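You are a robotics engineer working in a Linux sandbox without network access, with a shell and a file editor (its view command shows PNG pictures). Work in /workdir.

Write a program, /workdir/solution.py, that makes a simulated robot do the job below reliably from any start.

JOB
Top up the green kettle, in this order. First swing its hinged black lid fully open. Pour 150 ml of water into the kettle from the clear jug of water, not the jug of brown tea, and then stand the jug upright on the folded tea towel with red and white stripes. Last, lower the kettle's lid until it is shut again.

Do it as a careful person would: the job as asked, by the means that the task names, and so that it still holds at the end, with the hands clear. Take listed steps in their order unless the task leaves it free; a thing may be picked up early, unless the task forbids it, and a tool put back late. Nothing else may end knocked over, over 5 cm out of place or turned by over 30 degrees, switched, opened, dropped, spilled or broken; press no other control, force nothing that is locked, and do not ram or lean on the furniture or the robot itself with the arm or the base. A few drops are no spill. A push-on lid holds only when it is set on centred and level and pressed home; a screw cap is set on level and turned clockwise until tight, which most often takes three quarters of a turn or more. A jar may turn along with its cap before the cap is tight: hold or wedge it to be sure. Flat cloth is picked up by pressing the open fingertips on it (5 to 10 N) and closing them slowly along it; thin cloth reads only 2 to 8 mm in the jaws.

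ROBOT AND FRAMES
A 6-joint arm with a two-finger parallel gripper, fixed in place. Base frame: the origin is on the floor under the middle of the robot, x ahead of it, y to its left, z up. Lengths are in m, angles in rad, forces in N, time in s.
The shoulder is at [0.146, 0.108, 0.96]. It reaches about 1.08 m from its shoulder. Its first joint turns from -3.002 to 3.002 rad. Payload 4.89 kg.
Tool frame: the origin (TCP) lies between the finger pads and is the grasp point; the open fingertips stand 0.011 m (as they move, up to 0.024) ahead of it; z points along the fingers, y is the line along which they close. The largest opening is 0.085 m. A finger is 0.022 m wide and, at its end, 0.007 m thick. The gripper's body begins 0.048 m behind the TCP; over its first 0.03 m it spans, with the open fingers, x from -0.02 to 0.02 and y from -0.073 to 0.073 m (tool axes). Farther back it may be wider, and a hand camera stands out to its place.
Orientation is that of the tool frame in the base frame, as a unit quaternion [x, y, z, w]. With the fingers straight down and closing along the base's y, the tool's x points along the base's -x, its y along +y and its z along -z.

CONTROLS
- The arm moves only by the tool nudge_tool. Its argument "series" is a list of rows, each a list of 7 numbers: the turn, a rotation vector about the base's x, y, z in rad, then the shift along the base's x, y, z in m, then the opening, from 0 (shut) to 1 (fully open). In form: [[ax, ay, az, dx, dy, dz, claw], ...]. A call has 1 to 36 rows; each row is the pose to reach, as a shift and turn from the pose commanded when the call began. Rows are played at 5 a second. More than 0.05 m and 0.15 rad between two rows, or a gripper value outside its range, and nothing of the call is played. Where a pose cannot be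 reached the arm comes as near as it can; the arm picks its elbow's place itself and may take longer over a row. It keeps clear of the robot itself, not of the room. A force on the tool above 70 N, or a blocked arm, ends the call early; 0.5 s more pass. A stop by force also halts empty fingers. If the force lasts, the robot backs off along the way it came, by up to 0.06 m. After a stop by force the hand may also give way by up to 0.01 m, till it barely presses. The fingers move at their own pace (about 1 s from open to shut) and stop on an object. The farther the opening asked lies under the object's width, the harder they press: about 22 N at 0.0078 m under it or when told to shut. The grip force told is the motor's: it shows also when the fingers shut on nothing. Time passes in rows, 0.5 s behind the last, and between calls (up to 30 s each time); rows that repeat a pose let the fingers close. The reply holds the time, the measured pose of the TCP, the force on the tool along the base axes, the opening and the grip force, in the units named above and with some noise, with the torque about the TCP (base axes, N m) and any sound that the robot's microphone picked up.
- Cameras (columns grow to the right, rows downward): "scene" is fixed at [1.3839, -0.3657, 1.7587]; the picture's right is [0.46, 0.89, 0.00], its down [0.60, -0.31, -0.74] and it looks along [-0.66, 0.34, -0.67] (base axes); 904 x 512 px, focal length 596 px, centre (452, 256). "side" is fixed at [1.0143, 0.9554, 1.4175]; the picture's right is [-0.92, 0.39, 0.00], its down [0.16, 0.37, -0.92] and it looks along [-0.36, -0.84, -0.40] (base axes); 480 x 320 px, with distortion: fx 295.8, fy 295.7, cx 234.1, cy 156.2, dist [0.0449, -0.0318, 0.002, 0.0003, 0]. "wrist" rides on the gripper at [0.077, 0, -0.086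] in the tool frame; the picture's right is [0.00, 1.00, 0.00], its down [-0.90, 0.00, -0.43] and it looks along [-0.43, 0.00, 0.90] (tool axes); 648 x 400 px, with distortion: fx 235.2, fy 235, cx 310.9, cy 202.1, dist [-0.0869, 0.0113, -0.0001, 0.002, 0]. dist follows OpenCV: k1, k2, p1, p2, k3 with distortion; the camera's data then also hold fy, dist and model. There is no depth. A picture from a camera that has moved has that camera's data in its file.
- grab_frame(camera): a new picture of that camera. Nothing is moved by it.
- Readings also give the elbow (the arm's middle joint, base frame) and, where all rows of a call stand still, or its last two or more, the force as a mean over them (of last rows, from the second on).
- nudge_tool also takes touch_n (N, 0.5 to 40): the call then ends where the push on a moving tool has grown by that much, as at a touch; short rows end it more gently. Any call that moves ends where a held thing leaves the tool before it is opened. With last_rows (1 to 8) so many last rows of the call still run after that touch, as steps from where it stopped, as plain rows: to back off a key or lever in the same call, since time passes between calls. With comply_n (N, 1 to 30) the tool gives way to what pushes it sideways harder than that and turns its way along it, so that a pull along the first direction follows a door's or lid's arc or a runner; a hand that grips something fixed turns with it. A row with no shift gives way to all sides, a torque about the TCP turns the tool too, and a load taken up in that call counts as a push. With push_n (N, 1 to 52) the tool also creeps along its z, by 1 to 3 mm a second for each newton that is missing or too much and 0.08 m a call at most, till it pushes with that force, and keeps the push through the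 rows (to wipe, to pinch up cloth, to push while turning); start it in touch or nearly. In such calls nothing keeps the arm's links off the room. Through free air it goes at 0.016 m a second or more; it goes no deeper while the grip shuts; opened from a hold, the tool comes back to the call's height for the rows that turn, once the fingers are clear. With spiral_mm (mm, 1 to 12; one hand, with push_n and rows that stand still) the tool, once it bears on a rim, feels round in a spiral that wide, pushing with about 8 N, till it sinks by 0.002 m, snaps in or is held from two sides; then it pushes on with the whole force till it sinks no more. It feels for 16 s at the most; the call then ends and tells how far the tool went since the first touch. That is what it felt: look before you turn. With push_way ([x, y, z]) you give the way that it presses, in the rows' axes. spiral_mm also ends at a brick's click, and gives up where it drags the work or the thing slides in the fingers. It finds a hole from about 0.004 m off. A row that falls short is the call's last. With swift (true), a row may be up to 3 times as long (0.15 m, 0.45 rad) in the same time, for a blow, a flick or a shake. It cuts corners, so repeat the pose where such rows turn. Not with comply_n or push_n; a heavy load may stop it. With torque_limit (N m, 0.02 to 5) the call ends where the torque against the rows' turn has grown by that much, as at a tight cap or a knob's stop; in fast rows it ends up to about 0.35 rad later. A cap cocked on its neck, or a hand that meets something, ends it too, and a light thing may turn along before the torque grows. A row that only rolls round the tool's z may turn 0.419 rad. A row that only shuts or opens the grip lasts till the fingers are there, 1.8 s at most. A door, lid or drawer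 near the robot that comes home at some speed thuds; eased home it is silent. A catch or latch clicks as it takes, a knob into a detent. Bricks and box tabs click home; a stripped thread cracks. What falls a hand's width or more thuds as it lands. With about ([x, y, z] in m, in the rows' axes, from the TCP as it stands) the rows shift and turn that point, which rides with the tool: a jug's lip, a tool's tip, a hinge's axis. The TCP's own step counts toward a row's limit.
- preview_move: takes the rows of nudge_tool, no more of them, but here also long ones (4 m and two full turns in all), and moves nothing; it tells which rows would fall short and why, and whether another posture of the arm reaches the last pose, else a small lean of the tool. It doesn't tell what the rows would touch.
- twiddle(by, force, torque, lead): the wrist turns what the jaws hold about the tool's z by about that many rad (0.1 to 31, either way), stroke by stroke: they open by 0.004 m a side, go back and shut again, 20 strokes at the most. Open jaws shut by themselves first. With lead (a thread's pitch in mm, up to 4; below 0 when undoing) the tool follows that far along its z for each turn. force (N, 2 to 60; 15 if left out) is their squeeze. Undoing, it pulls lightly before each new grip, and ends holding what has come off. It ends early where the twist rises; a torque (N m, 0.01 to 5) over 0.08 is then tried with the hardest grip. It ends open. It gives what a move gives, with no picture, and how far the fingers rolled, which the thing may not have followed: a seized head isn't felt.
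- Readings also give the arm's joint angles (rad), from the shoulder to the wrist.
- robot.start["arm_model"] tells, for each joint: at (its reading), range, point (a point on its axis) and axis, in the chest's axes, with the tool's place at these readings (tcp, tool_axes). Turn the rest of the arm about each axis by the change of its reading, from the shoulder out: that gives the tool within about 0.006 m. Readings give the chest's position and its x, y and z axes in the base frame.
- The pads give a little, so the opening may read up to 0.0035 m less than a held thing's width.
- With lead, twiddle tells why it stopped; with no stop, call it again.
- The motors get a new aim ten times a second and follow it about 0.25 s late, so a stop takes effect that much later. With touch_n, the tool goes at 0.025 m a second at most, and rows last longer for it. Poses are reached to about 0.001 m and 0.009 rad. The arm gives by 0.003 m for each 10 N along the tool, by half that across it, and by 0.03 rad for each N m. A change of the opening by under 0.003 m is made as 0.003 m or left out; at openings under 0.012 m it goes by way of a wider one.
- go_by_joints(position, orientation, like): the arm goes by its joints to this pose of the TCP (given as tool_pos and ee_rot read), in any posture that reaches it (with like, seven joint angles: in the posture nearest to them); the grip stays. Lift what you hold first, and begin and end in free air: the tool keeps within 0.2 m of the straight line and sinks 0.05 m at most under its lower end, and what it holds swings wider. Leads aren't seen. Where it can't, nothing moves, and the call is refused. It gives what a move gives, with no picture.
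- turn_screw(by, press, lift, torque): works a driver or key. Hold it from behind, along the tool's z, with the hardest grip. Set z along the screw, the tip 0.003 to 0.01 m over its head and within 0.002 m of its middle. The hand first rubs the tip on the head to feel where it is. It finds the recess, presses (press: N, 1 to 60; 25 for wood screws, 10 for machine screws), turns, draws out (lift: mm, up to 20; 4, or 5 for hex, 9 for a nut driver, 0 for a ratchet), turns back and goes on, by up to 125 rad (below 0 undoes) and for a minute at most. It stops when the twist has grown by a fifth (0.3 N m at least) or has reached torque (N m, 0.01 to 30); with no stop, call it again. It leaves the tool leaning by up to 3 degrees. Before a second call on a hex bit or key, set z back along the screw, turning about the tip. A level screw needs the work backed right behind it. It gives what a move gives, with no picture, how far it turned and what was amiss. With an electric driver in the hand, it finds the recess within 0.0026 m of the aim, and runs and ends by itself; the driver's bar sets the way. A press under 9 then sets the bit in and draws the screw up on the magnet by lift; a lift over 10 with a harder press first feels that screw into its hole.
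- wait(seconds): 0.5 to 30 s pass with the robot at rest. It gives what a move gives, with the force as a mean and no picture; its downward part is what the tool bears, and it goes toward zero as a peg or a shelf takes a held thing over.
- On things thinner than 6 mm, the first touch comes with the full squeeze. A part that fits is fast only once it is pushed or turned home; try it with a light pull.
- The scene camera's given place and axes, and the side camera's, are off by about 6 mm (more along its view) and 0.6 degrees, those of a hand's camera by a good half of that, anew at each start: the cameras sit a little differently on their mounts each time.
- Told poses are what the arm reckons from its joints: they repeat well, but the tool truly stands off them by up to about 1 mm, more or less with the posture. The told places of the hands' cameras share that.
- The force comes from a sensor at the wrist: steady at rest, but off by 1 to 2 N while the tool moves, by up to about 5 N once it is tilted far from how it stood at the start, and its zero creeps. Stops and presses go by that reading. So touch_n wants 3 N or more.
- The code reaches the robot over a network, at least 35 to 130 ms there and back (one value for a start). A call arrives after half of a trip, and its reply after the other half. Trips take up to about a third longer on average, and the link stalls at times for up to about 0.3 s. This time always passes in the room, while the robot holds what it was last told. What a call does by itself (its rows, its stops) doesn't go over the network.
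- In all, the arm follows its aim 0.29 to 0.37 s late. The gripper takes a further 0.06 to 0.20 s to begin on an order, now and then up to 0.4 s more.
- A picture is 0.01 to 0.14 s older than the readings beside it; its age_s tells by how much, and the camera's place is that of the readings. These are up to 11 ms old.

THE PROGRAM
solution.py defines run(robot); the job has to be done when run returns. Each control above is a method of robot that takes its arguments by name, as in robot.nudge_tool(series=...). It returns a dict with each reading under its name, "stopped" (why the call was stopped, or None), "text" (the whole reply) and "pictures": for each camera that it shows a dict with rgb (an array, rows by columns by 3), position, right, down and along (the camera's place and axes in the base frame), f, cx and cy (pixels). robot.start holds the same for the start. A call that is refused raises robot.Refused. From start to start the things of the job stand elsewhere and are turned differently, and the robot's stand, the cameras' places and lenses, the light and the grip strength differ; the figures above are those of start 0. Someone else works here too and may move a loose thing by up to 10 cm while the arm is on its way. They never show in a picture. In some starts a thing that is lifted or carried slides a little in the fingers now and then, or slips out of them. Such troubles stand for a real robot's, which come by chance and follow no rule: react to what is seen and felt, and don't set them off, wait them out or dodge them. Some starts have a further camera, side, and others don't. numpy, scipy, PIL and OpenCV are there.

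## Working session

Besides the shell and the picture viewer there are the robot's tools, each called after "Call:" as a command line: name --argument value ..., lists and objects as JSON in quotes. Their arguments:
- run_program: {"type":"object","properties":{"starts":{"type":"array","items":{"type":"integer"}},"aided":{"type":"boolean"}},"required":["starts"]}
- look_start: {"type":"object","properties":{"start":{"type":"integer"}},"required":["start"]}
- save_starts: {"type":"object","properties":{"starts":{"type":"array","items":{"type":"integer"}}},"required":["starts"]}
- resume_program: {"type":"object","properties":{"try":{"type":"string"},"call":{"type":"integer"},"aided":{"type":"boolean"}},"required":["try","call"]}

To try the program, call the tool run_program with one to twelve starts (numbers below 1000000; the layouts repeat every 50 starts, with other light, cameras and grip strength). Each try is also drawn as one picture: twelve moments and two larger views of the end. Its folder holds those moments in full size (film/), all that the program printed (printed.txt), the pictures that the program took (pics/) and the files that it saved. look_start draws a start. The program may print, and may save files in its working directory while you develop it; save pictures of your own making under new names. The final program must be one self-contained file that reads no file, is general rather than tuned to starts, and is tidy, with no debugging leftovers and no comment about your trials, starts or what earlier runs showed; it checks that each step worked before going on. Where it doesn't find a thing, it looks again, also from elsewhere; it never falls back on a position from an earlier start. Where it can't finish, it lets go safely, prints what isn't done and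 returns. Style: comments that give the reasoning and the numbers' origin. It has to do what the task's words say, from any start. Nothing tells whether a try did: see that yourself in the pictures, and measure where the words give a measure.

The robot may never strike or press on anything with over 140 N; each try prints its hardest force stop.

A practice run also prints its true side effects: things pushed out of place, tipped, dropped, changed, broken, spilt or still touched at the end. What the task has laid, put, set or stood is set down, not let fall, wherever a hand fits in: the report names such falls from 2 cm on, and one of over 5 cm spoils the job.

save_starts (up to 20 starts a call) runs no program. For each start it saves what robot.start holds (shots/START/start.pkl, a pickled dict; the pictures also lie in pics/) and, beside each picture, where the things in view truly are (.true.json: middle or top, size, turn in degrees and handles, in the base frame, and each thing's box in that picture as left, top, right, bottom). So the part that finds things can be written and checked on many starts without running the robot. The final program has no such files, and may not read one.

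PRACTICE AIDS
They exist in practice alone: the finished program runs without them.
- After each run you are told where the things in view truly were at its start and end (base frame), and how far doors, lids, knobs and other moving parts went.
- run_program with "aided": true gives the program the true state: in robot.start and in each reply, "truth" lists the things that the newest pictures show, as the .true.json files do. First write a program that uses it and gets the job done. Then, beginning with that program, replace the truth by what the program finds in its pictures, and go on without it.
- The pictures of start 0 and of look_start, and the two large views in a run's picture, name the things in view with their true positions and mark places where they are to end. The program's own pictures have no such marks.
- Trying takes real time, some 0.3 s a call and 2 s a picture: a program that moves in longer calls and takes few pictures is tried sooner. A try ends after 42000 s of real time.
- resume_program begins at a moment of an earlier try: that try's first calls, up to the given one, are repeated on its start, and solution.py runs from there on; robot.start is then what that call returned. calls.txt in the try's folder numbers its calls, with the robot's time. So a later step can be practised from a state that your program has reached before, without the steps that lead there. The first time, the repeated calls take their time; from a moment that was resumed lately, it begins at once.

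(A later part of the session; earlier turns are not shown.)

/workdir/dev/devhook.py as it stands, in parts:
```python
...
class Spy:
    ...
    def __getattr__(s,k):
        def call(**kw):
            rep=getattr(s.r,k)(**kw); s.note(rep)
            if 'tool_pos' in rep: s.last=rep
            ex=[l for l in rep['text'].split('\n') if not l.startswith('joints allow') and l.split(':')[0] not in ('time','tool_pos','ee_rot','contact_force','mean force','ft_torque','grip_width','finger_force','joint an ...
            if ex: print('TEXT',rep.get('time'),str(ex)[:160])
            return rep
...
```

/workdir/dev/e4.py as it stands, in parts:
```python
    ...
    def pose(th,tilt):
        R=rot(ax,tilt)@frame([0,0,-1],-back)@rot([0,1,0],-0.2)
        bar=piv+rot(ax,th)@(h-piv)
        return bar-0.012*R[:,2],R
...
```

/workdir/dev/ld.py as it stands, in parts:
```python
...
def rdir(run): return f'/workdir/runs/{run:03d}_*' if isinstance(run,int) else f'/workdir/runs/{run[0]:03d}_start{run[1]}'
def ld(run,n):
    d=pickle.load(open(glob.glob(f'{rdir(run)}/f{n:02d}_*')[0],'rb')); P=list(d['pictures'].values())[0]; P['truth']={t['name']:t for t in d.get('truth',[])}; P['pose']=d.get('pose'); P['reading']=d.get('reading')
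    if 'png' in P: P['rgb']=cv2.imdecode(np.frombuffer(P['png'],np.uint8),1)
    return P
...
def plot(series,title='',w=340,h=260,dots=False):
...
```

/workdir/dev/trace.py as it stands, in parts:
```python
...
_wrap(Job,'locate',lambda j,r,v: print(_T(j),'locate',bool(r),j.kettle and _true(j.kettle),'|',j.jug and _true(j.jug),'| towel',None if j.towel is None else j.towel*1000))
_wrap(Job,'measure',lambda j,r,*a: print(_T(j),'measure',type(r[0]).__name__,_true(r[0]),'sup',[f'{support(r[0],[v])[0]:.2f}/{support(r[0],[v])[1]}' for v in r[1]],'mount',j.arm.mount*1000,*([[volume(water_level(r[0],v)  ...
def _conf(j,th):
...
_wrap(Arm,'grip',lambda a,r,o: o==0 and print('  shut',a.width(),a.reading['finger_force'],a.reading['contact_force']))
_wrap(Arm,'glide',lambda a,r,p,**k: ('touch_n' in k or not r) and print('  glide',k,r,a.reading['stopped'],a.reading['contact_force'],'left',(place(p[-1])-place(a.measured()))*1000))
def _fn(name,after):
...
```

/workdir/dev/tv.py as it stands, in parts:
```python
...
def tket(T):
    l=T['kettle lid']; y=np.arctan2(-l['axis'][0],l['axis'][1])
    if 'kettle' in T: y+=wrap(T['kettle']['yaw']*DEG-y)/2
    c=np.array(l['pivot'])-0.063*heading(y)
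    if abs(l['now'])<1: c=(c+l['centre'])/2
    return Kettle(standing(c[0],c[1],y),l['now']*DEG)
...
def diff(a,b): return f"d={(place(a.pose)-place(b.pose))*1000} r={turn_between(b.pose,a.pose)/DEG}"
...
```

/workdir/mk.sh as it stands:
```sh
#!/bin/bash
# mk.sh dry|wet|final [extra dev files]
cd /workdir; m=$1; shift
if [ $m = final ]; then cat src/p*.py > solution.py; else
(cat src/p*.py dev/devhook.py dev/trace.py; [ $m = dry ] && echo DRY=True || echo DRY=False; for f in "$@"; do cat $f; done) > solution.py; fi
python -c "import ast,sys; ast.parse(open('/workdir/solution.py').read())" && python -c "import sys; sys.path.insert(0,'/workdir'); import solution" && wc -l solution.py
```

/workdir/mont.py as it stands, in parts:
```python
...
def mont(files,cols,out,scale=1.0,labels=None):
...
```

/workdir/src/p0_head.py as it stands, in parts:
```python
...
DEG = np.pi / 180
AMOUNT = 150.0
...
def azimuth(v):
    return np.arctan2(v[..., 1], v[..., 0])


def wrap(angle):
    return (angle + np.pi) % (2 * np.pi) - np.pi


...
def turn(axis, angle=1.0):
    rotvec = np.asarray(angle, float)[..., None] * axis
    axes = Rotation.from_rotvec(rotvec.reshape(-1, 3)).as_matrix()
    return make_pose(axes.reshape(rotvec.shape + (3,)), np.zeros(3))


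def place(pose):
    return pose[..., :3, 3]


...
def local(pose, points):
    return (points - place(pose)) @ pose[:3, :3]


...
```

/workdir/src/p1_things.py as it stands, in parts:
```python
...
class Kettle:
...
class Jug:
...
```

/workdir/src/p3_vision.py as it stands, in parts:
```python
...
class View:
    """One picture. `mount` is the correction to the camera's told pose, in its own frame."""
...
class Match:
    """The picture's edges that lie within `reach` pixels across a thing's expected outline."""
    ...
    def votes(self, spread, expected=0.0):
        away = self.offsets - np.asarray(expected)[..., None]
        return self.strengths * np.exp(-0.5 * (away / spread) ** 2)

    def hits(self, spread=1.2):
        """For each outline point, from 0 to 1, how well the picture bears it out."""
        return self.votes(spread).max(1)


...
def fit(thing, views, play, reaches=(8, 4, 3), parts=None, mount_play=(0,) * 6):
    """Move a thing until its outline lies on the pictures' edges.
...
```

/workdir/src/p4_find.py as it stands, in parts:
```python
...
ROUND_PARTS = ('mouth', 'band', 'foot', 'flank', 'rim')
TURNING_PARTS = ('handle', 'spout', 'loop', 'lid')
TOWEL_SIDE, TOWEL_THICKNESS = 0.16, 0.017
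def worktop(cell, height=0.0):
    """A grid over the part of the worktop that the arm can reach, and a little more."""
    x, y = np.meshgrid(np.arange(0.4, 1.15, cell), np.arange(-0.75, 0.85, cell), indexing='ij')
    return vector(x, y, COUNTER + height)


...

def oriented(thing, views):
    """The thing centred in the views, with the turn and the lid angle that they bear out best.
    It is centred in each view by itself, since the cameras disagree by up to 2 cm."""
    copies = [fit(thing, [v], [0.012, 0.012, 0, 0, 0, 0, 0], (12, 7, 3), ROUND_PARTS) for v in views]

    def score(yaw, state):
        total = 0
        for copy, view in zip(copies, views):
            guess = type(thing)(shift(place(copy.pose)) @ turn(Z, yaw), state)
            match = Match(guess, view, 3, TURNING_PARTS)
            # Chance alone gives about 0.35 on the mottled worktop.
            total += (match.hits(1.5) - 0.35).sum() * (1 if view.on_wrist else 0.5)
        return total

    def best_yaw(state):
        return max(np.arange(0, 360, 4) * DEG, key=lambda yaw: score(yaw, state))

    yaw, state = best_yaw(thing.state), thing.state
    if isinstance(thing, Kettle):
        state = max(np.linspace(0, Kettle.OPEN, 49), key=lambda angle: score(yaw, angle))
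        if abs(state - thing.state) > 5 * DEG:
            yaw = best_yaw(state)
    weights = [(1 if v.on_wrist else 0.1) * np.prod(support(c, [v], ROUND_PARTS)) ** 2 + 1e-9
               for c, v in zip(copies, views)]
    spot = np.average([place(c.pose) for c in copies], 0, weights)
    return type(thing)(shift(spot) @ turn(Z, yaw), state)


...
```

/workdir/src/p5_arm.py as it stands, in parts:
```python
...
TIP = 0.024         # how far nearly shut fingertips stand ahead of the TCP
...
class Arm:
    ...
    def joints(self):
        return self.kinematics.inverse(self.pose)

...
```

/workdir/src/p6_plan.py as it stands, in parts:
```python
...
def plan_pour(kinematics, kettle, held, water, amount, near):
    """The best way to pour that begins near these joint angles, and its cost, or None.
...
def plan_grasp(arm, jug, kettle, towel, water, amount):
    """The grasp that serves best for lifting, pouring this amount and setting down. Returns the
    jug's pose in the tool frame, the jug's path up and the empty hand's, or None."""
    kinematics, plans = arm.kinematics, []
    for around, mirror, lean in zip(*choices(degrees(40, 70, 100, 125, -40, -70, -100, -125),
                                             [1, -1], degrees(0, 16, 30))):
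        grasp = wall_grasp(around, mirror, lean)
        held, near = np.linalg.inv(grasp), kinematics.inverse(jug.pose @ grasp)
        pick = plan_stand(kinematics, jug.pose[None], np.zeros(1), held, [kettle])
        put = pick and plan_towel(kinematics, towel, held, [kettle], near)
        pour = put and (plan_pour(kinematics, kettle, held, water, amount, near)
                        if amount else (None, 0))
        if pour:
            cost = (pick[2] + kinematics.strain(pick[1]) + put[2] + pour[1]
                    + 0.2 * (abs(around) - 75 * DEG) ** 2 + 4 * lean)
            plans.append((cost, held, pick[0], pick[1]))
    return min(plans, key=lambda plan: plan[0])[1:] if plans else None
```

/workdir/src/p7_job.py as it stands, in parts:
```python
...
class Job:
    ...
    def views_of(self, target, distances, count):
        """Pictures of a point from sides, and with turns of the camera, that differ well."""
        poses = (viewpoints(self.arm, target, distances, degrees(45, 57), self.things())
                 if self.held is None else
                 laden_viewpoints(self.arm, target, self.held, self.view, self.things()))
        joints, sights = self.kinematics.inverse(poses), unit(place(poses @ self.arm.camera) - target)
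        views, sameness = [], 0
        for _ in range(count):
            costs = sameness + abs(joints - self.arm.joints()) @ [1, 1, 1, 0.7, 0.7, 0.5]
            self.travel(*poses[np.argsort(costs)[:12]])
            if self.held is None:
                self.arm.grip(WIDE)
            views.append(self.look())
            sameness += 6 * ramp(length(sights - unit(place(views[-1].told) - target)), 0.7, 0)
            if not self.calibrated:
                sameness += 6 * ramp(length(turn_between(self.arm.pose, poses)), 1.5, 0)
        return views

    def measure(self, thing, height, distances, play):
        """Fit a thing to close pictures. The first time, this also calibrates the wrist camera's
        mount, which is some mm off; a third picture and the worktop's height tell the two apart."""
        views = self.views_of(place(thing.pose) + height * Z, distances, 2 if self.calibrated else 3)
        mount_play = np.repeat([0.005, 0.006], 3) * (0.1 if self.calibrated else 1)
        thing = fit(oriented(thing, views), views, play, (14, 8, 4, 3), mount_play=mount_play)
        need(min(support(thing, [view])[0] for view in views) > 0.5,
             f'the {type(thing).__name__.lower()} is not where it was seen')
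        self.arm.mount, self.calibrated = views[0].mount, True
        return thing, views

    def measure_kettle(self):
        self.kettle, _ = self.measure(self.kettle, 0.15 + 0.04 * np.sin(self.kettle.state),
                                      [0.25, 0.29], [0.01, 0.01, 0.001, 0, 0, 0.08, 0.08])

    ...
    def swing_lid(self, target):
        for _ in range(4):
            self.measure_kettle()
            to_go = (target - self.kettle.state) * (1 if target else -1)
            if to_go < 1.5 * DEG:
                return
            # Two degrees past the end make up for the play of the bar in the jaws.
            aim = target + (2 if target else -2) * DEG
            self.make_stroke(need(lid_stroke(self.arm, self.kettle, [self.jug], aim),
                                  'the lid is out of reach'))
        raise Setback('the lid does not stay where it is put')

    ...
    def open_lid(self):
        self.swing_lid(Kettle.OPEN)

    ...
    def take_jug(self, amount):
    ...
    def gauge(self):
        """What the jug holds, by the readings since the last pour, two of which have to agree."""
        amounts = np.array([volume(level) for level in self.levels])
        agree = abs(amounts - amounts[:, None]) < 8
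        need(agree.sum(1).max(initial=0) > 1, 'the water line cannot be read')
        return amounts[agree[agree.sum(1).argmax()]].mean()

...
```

View /workdir/v/a.png

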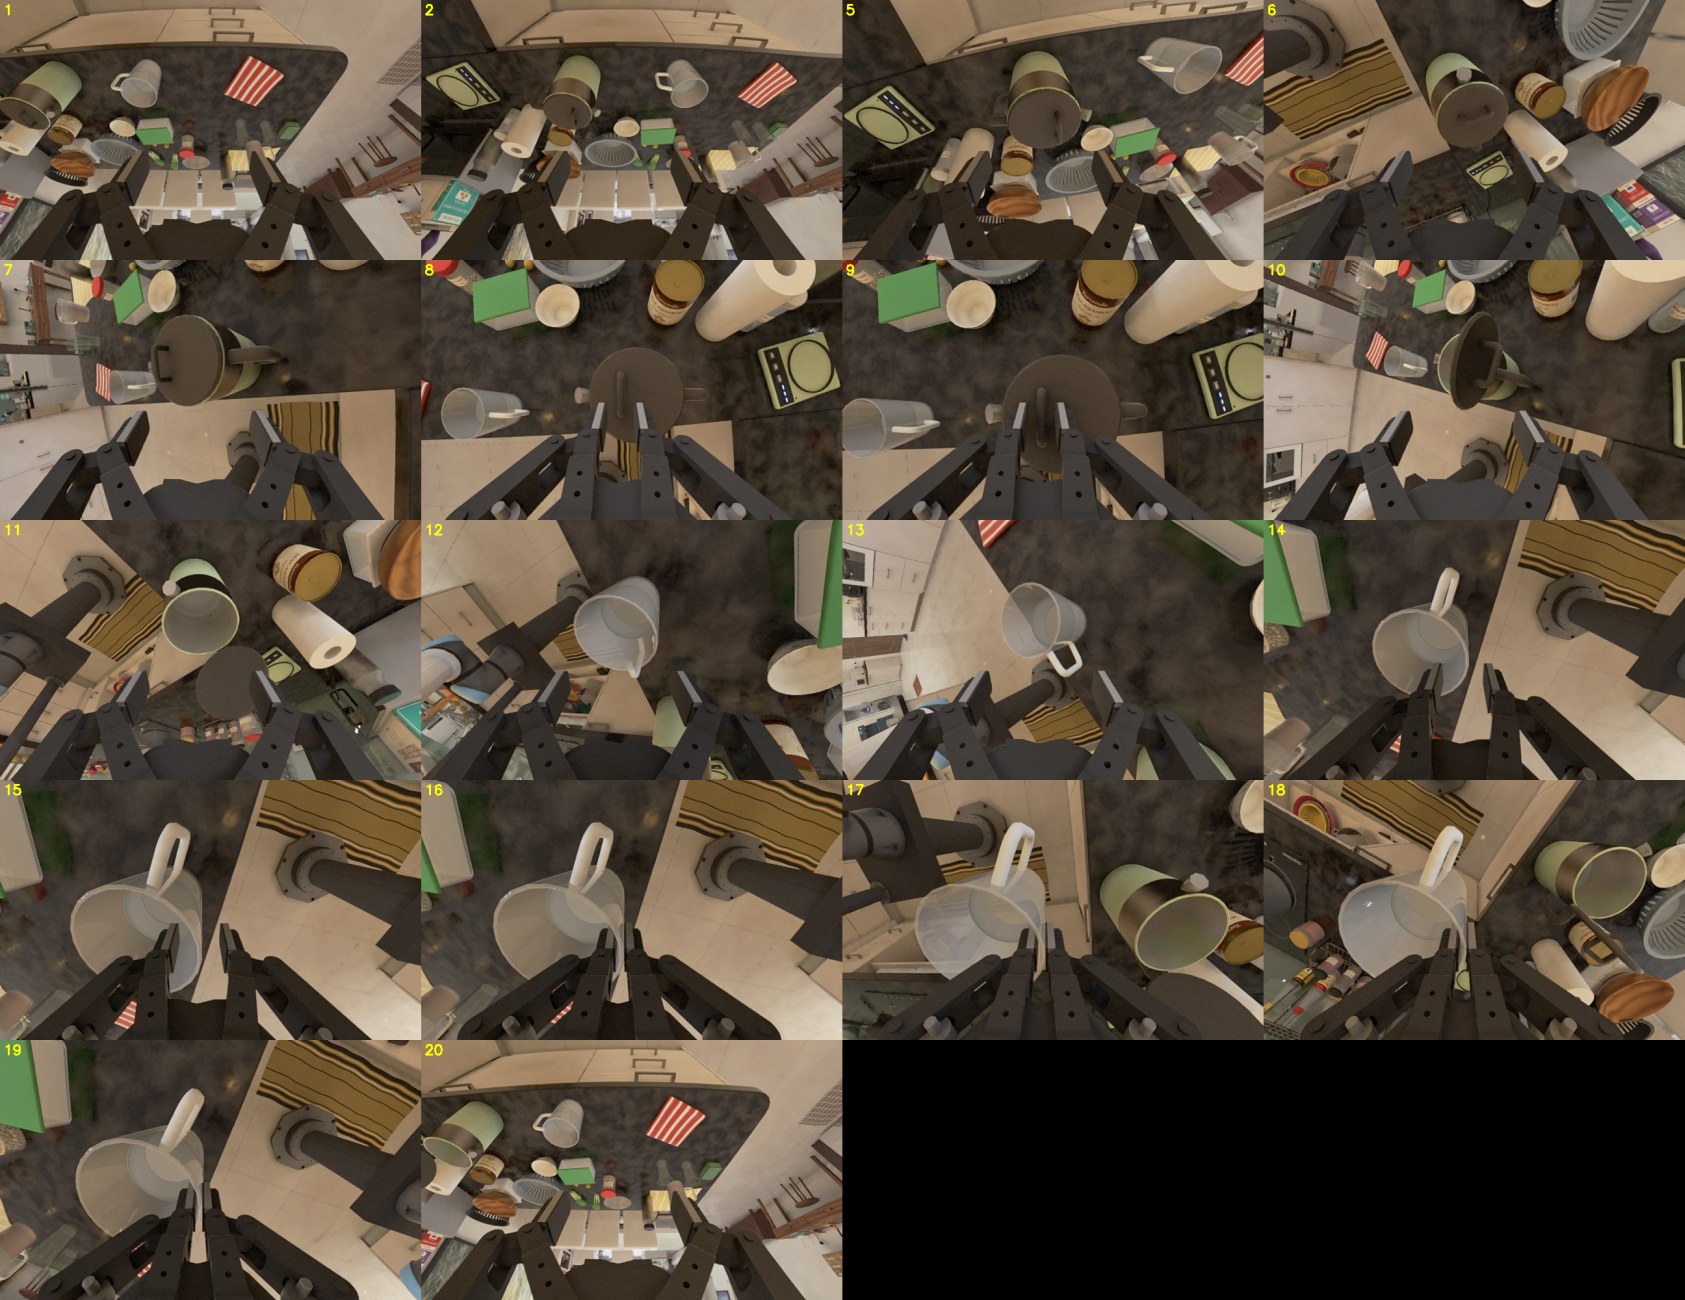

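```bash
cd /workdir && python - <<'EOF'
s=open('src/p4_find.py').read()
s=s.replace('''TURNING_PARTS = ('handle', 'spout', 'loop', 'lid')''','''TURNING_PARTS = ('handle', 'spout', 'loop', 'lid', 'mouth')''')
s=s.replace('''            # Chance alone gives about 0.35 on the mottled worktop.
            total += (match.hits(1.5) - 0.35).sum() * (1 if view.on_wrist else 0.5)
''','''            # Chance alone gives about 0.35 on the mottled worktop. The mouth's bright rim counts
            # double, or a shut lid's outline, which runs beside it, would explain it as well.
            weights = np.where(match.names == 'mouth', 2, 1) * (1 if view.on_wrist else 0.5)
            total += (match.hits(1.5) - 0.35) @ weights
''')
open('src/p4_find.py','w').write(s)
EOF
cd dev; cat >> tv.py <<'EOF'
def vw(run,n,mount=np.zeros(6)):
    P=ld(run,n); w='wrist' in glob.glob(f'{rdir(run)}/f{n:02d}_*')[0].split('/')[-1]
    return View(P,P['reading']['grip_width'],np.array(mount,float)) if w else View(P)
EOF
cat > s1.py <<'EOF'
from tv import *
M=np.array([2.6,3,-6.3,-6.9,.2,.1])/1000
ims=[]
for ns in ([1,2,3,4],[5,6,7],[10,11],[10],[11],[17,18],[20,21,22,23],[20,21],[26,27,28,29]):
    vs=[vw(14,n,M) for n in ns]; t=tket(vs[0].picture['truth'])
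    cs=[fit(t,[v],[0.012,0.012,0,0,0,0,0],(12,7,3),ROUND_PARTS) for v in vs]
    A=np.linspace(0,95,49); out=[]
    for parts in (('lid','loop'),('mouth',)):
        out.append(np.array([sum((Match(replace(c,state=a*DEG),v,3,parts).hits(1.5)-.35).sum()*(1 if v.on_wrist else .5) for c,v in zip(cs,vs)) for a in A]))
    ims.append(plot([(A,out[0]),(A,out[1]),(A,out[0]+2*out[1])],f'{ns} true {t.state/DEG:.0f}'))
    for s0 in (0,95): k=oriented(replace(t,state=s0*DEG),vs); print(ns,s0,diff(k,t),k.state/DEG)
mont(ims,3,'/workdir/v/a.png')
EOF
python s1.py
```

```text
[1, 2, 3, 4] 0 d=[ 0.2356 -1.8315  0.    ] r=[ 0.      0.     -1.9979] 0.0
[1, 2, 3, 4] 95 d=[ 0.2393 -1.9219  0.    ] r=[ 0.      0.     -1.9979] 0.0
[5, 6, 7] 0 d=[-0.3708 -1.2823  0.    ] r=[ 0.      0.     -1.9979] 0.0
[5, 6, 7] 95 d=[-0.3243 -1.2837  0.    ] r=[ 0.      0.     -1.9979] 0.0
[10, 11] 0 d=[ 0.1807 -1.2615  0.    ] r=[ 0.     0.    -1.713] 95.0
[10, 11] 95 d=[ 0.1688 -1.2098  0.    ] r=[ 0.     0.    -1.713] 95.0
[10] 0 d=[ 0.3872 -1.3569  0.    ] r=[ 0.     0.    -1.713] 95.0
[10] 95 d=[ 0.3129 -1.5835  0.    ] r=[ 0.     0.    -1.713] 95.0
[11] 0 d=[ 0.1013 -1.2247  0.    ] r=[  -0.      -0.    -105.713] 79.16666666666667
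[11] 95 d=[ 0.1052 -1.045   0.    ] r=[  -0.      -0.    -141.713] 95.0
[17, 18] 0 d=[ 1.3975 -1.5336  0.    ] r=[0.    0.    2.287] 95.0
[17, 18] 95 d=[ 1.1326 -1.6294  0.    ] r=[0.    0.    2.287] 95.0
[20, 21, 22, 23] 0 d=[ 1.422  -1.8579  0.    ] r=[ 0.     0.    -1.713] 95.0
[20, 21, 22, 23] 95 d=[ 1.4132 -1.6834  0.    ] r=[ 0.     0.    -1.713] 95.0
[20, 21] 0 d=[ 1.2972 -2.2944  0.    ] r=[ 0.     0.    -1.713] 93.02083333333334
[20, 21] 95 d=[ 1.2862 -2.0569  0.    ] r=[ 0.     0.    -1.713] 93.02083333333334
[26, 27, 28, 29] 0 d=[ 1.3364 -1.8144  0.    ] r=[ 0.     0.    -1.713] 95.0
[26, 27, 28, 29] 95 d=[ 1.2823 -1.6249  0.    ] r=[ 0.     0.    -1.713] 95.0
```

View /workdir/v/a.png

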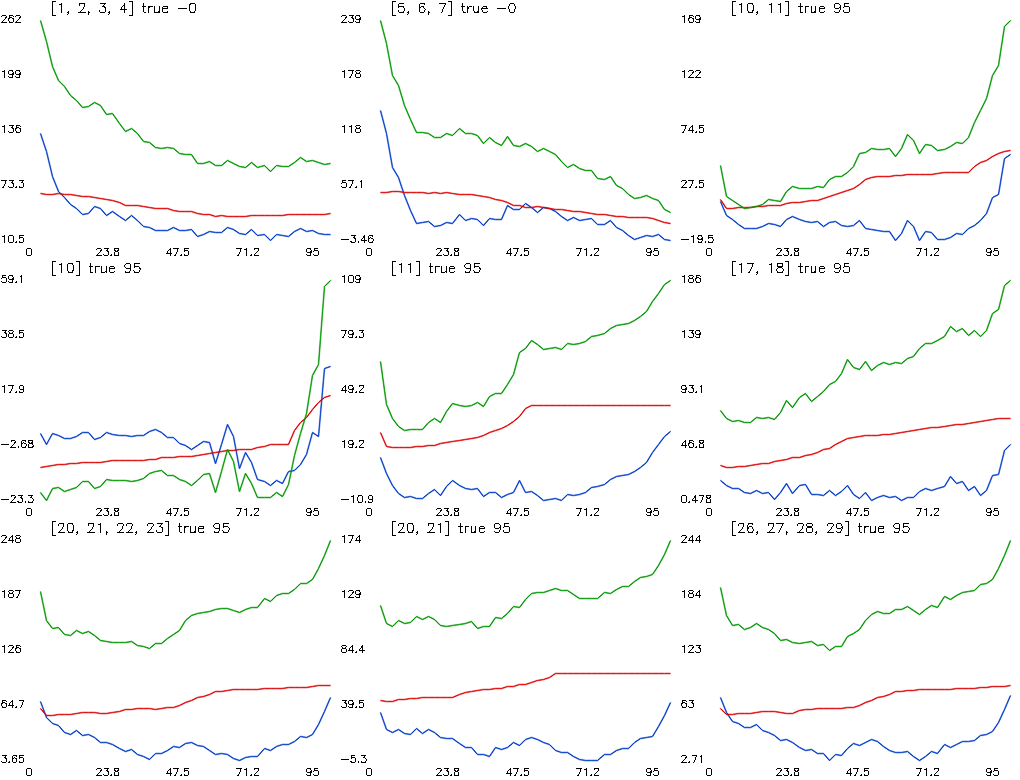

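```bash
cd /workdir/dev; cat > s2.py <<'EOF'
from tv import *
M=np.array([2.6,3,-6.3,-6.9,.2,.1])/1000
ims=[]
for f,ns in [(tket,[1,2,3,4]),(tket,[5]),(tket,[6]),(tket,[10,11]),(tket,[11]),(tket,[17]),(tket,[18]),(tket,[20,21]),(tjug,[1,2,3,4]),(tjug,[12]),(tjug,[13]),(tjug,[3,4])]:
    vs=[vw(14,n,M) for n in ns]; t=f(vs[0].picture['truth'])
    cs=[fit(t,[v],[0.012,0.012,0,0,0,0,0],(12,7,3),ROUND_PARTS) for v in vs]
    A=np.arange(-90,270,4); out=[]
    for a in A:
        r=np.zeros(3)
        for c,v in zip(cs,vs):
            m=Match(replace(c,pose=c.pose@turn(Z,a*DEG)),v,9,TURNING_PARTS); w=np.where(m.names=='mouth',2,1)*(1 if v.on_wrist else .5)
            h=m.hits(1.5); ch=np.mean([m.votes(1.5,o).max(1) for o in (-7,-4,4,7)],0)
            r+=[(h-.35)@w,(h-.2-.6*ch)@w,(h-.12-ch)@w]
        out.append(r)
    out=np.array(out); out-=np.median(out,0)
    ims.append(plot([(A,o) for o in out.T],f'{ns} {f.__name__}'))
mont(ims,4,'/workdir/v/a.png')
EOF
python s2.py
```

```text
(no output)
```

View /workdir/v/a.png

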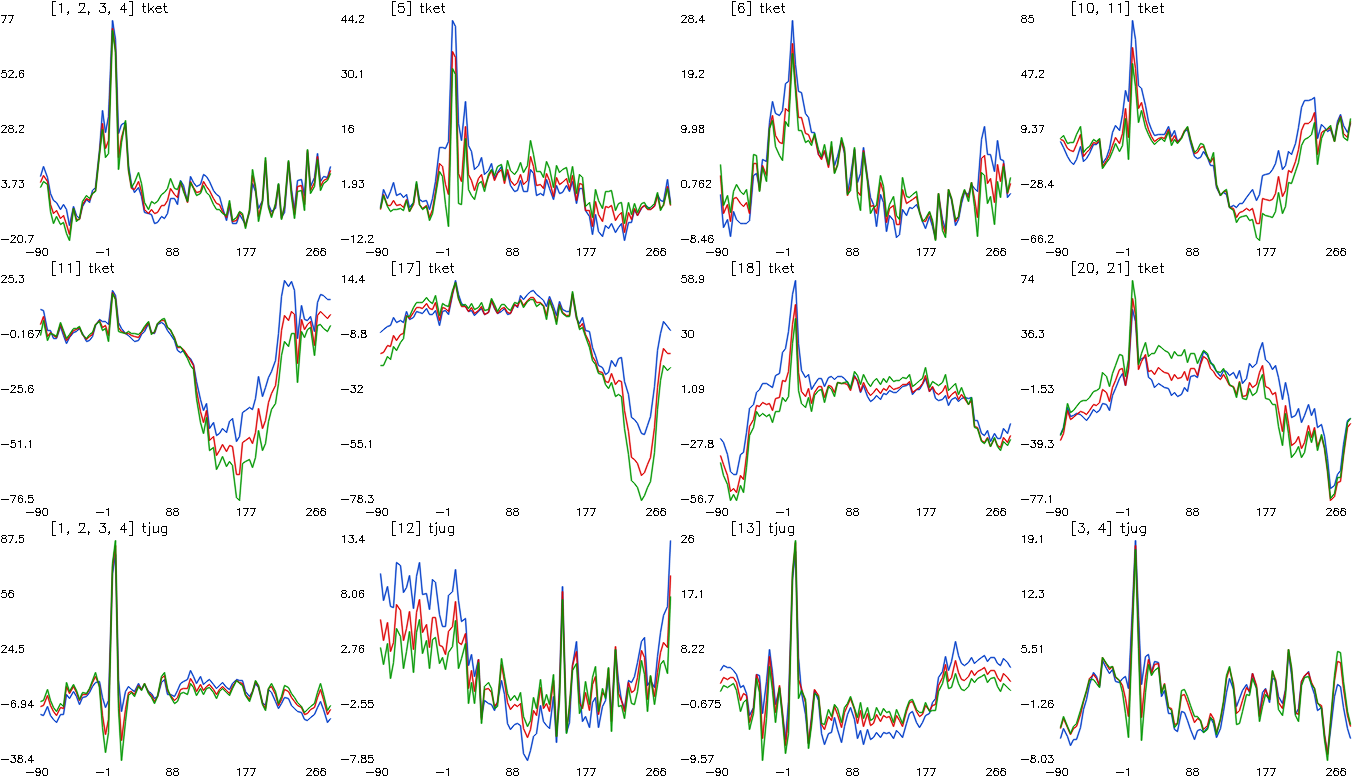

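```bash
cd /workdir && python - <<'EOF'
s=open('src/p4_find.py').read()
s=s.replace('''def oriented(thing, views):
    """The thing centred in the views, with the turn and the lid angle that they bear out best.
    It is centred in each view by itself, since the cameras disagree by up to 2 cm."""''','''def oriented(thing, views, trust=0):
    """The thing centred in the views, with the turn and the lid angle that they bear out best.
    It is centred in each view by itself, since the cameras disagree by up to 2 cm. Its present
    turn has a head start of `trust` outline points."""''')
s=s.replace('''        total = 0
        for copy, view in zip(copies, views):''','''        total = trust * (abs(wrap(yaw - azimuth(thing.pose[:3, 0]))) < 7 * DEG)
        for copy, view in zip(copies, views):''')
s=s.replace("np.arange(0, 360, 4) * DEG, key","np.arange(0, 360, 3) * DEG, key")
open('src/p4_find.py','w').write(s)
s=open('src/p7_job.py').read()
s=s.replace("thing = fit(oriented(thing, views), views, play, (14, 8, 4, 3), mount_play=mount_play)","thing = fit(oriented(thing, views, 25), views, play, reaches, mount_play=mount_play)")
s=s.replace('''        views = self.views_of(place(thing.pose) + height * Z, distances, 2 if self.calibrated else 3)
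        mount_play = np.repeat([0.005, 0.006], 3) * (0.1 if self.calibrated else 1)
''','''        count, reaches, mount_play = ((2, (6, 4, 3), np.zeros(6)) if self.calibrated else
                                      (3, (14, 8, 4, 3), np.repeat([0.005, 0.006], 3)))
        views = self.views_of(place(thing.pose) + height * Z, distances, count)
''')
s=s.replace('''        self.measure_kettle()
        water = self.gauge()
        plan = plan_pour(self.kinematics, self.kettle, self.held, water, amount, arm.joints())
        if plan is None:
''','''        lid = self.kettle.state
        self.measure_kettle()
        if abs(self.kettle.state - lid) < 15 * DEG:     # past the jug, little of the lid shows
            self.kettle = replace(self.kettle, state=lid)
        water = self.gauge()
        plan = plan_pour(self.kinematics, self.kettle, self.held, water, amount, arm.joints())
        bite = Jug.HEIGHT - local(self.held, TIP * Z)[2]
        if plan is None or bite < 0.018:
''')
s=s.replace('''            if self.held is None:
                self.take_jug(AMOUNT - self.poured)
''','''            if self.held is None:
                if self.kettle.state < Kettle.OPEN - 1.5 * DEG:
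                    self.open_lid()
                self.take_jug(AMOUNT - self.poured)
''')
open('src/p7_job.py','w').write(s)
s=open('src/p6_plan.py').read()
s=s.replace('''    kinematics, plans = arm.kinematics, []
''','''    kinematics, plans = arm.kinematics, []
    # The jug will not sit in the jaws quite as planned, so some more room is left at the lid.
    kettle = replace(kettle, state=kettle.state - 2 * DEG)
''')
open('src/p6_plan.py','w').write(s)
EOF
sed -i 's/volume(water_level(r\[0\],v) or 0).round()/round(volume(water_level(r[0],v) or 0))/' dev/trace.py
sed -i "s/print('  glide',k,r,a.reading\['stopped'\]/print('  glide',list(k.values()),r,str(a.reading['stopped'])[:50]/" dev/trace.py
sed -i "s/            if ex: print/            if ex and 'as much as was asked' not in str(ex) or len(ex)>1: print/; s/str(ex)\[:160\]/[e[:120] for e in ex]/" dev/devhook.py
./mk.sh dry
```

```text
1581 solution.py
```

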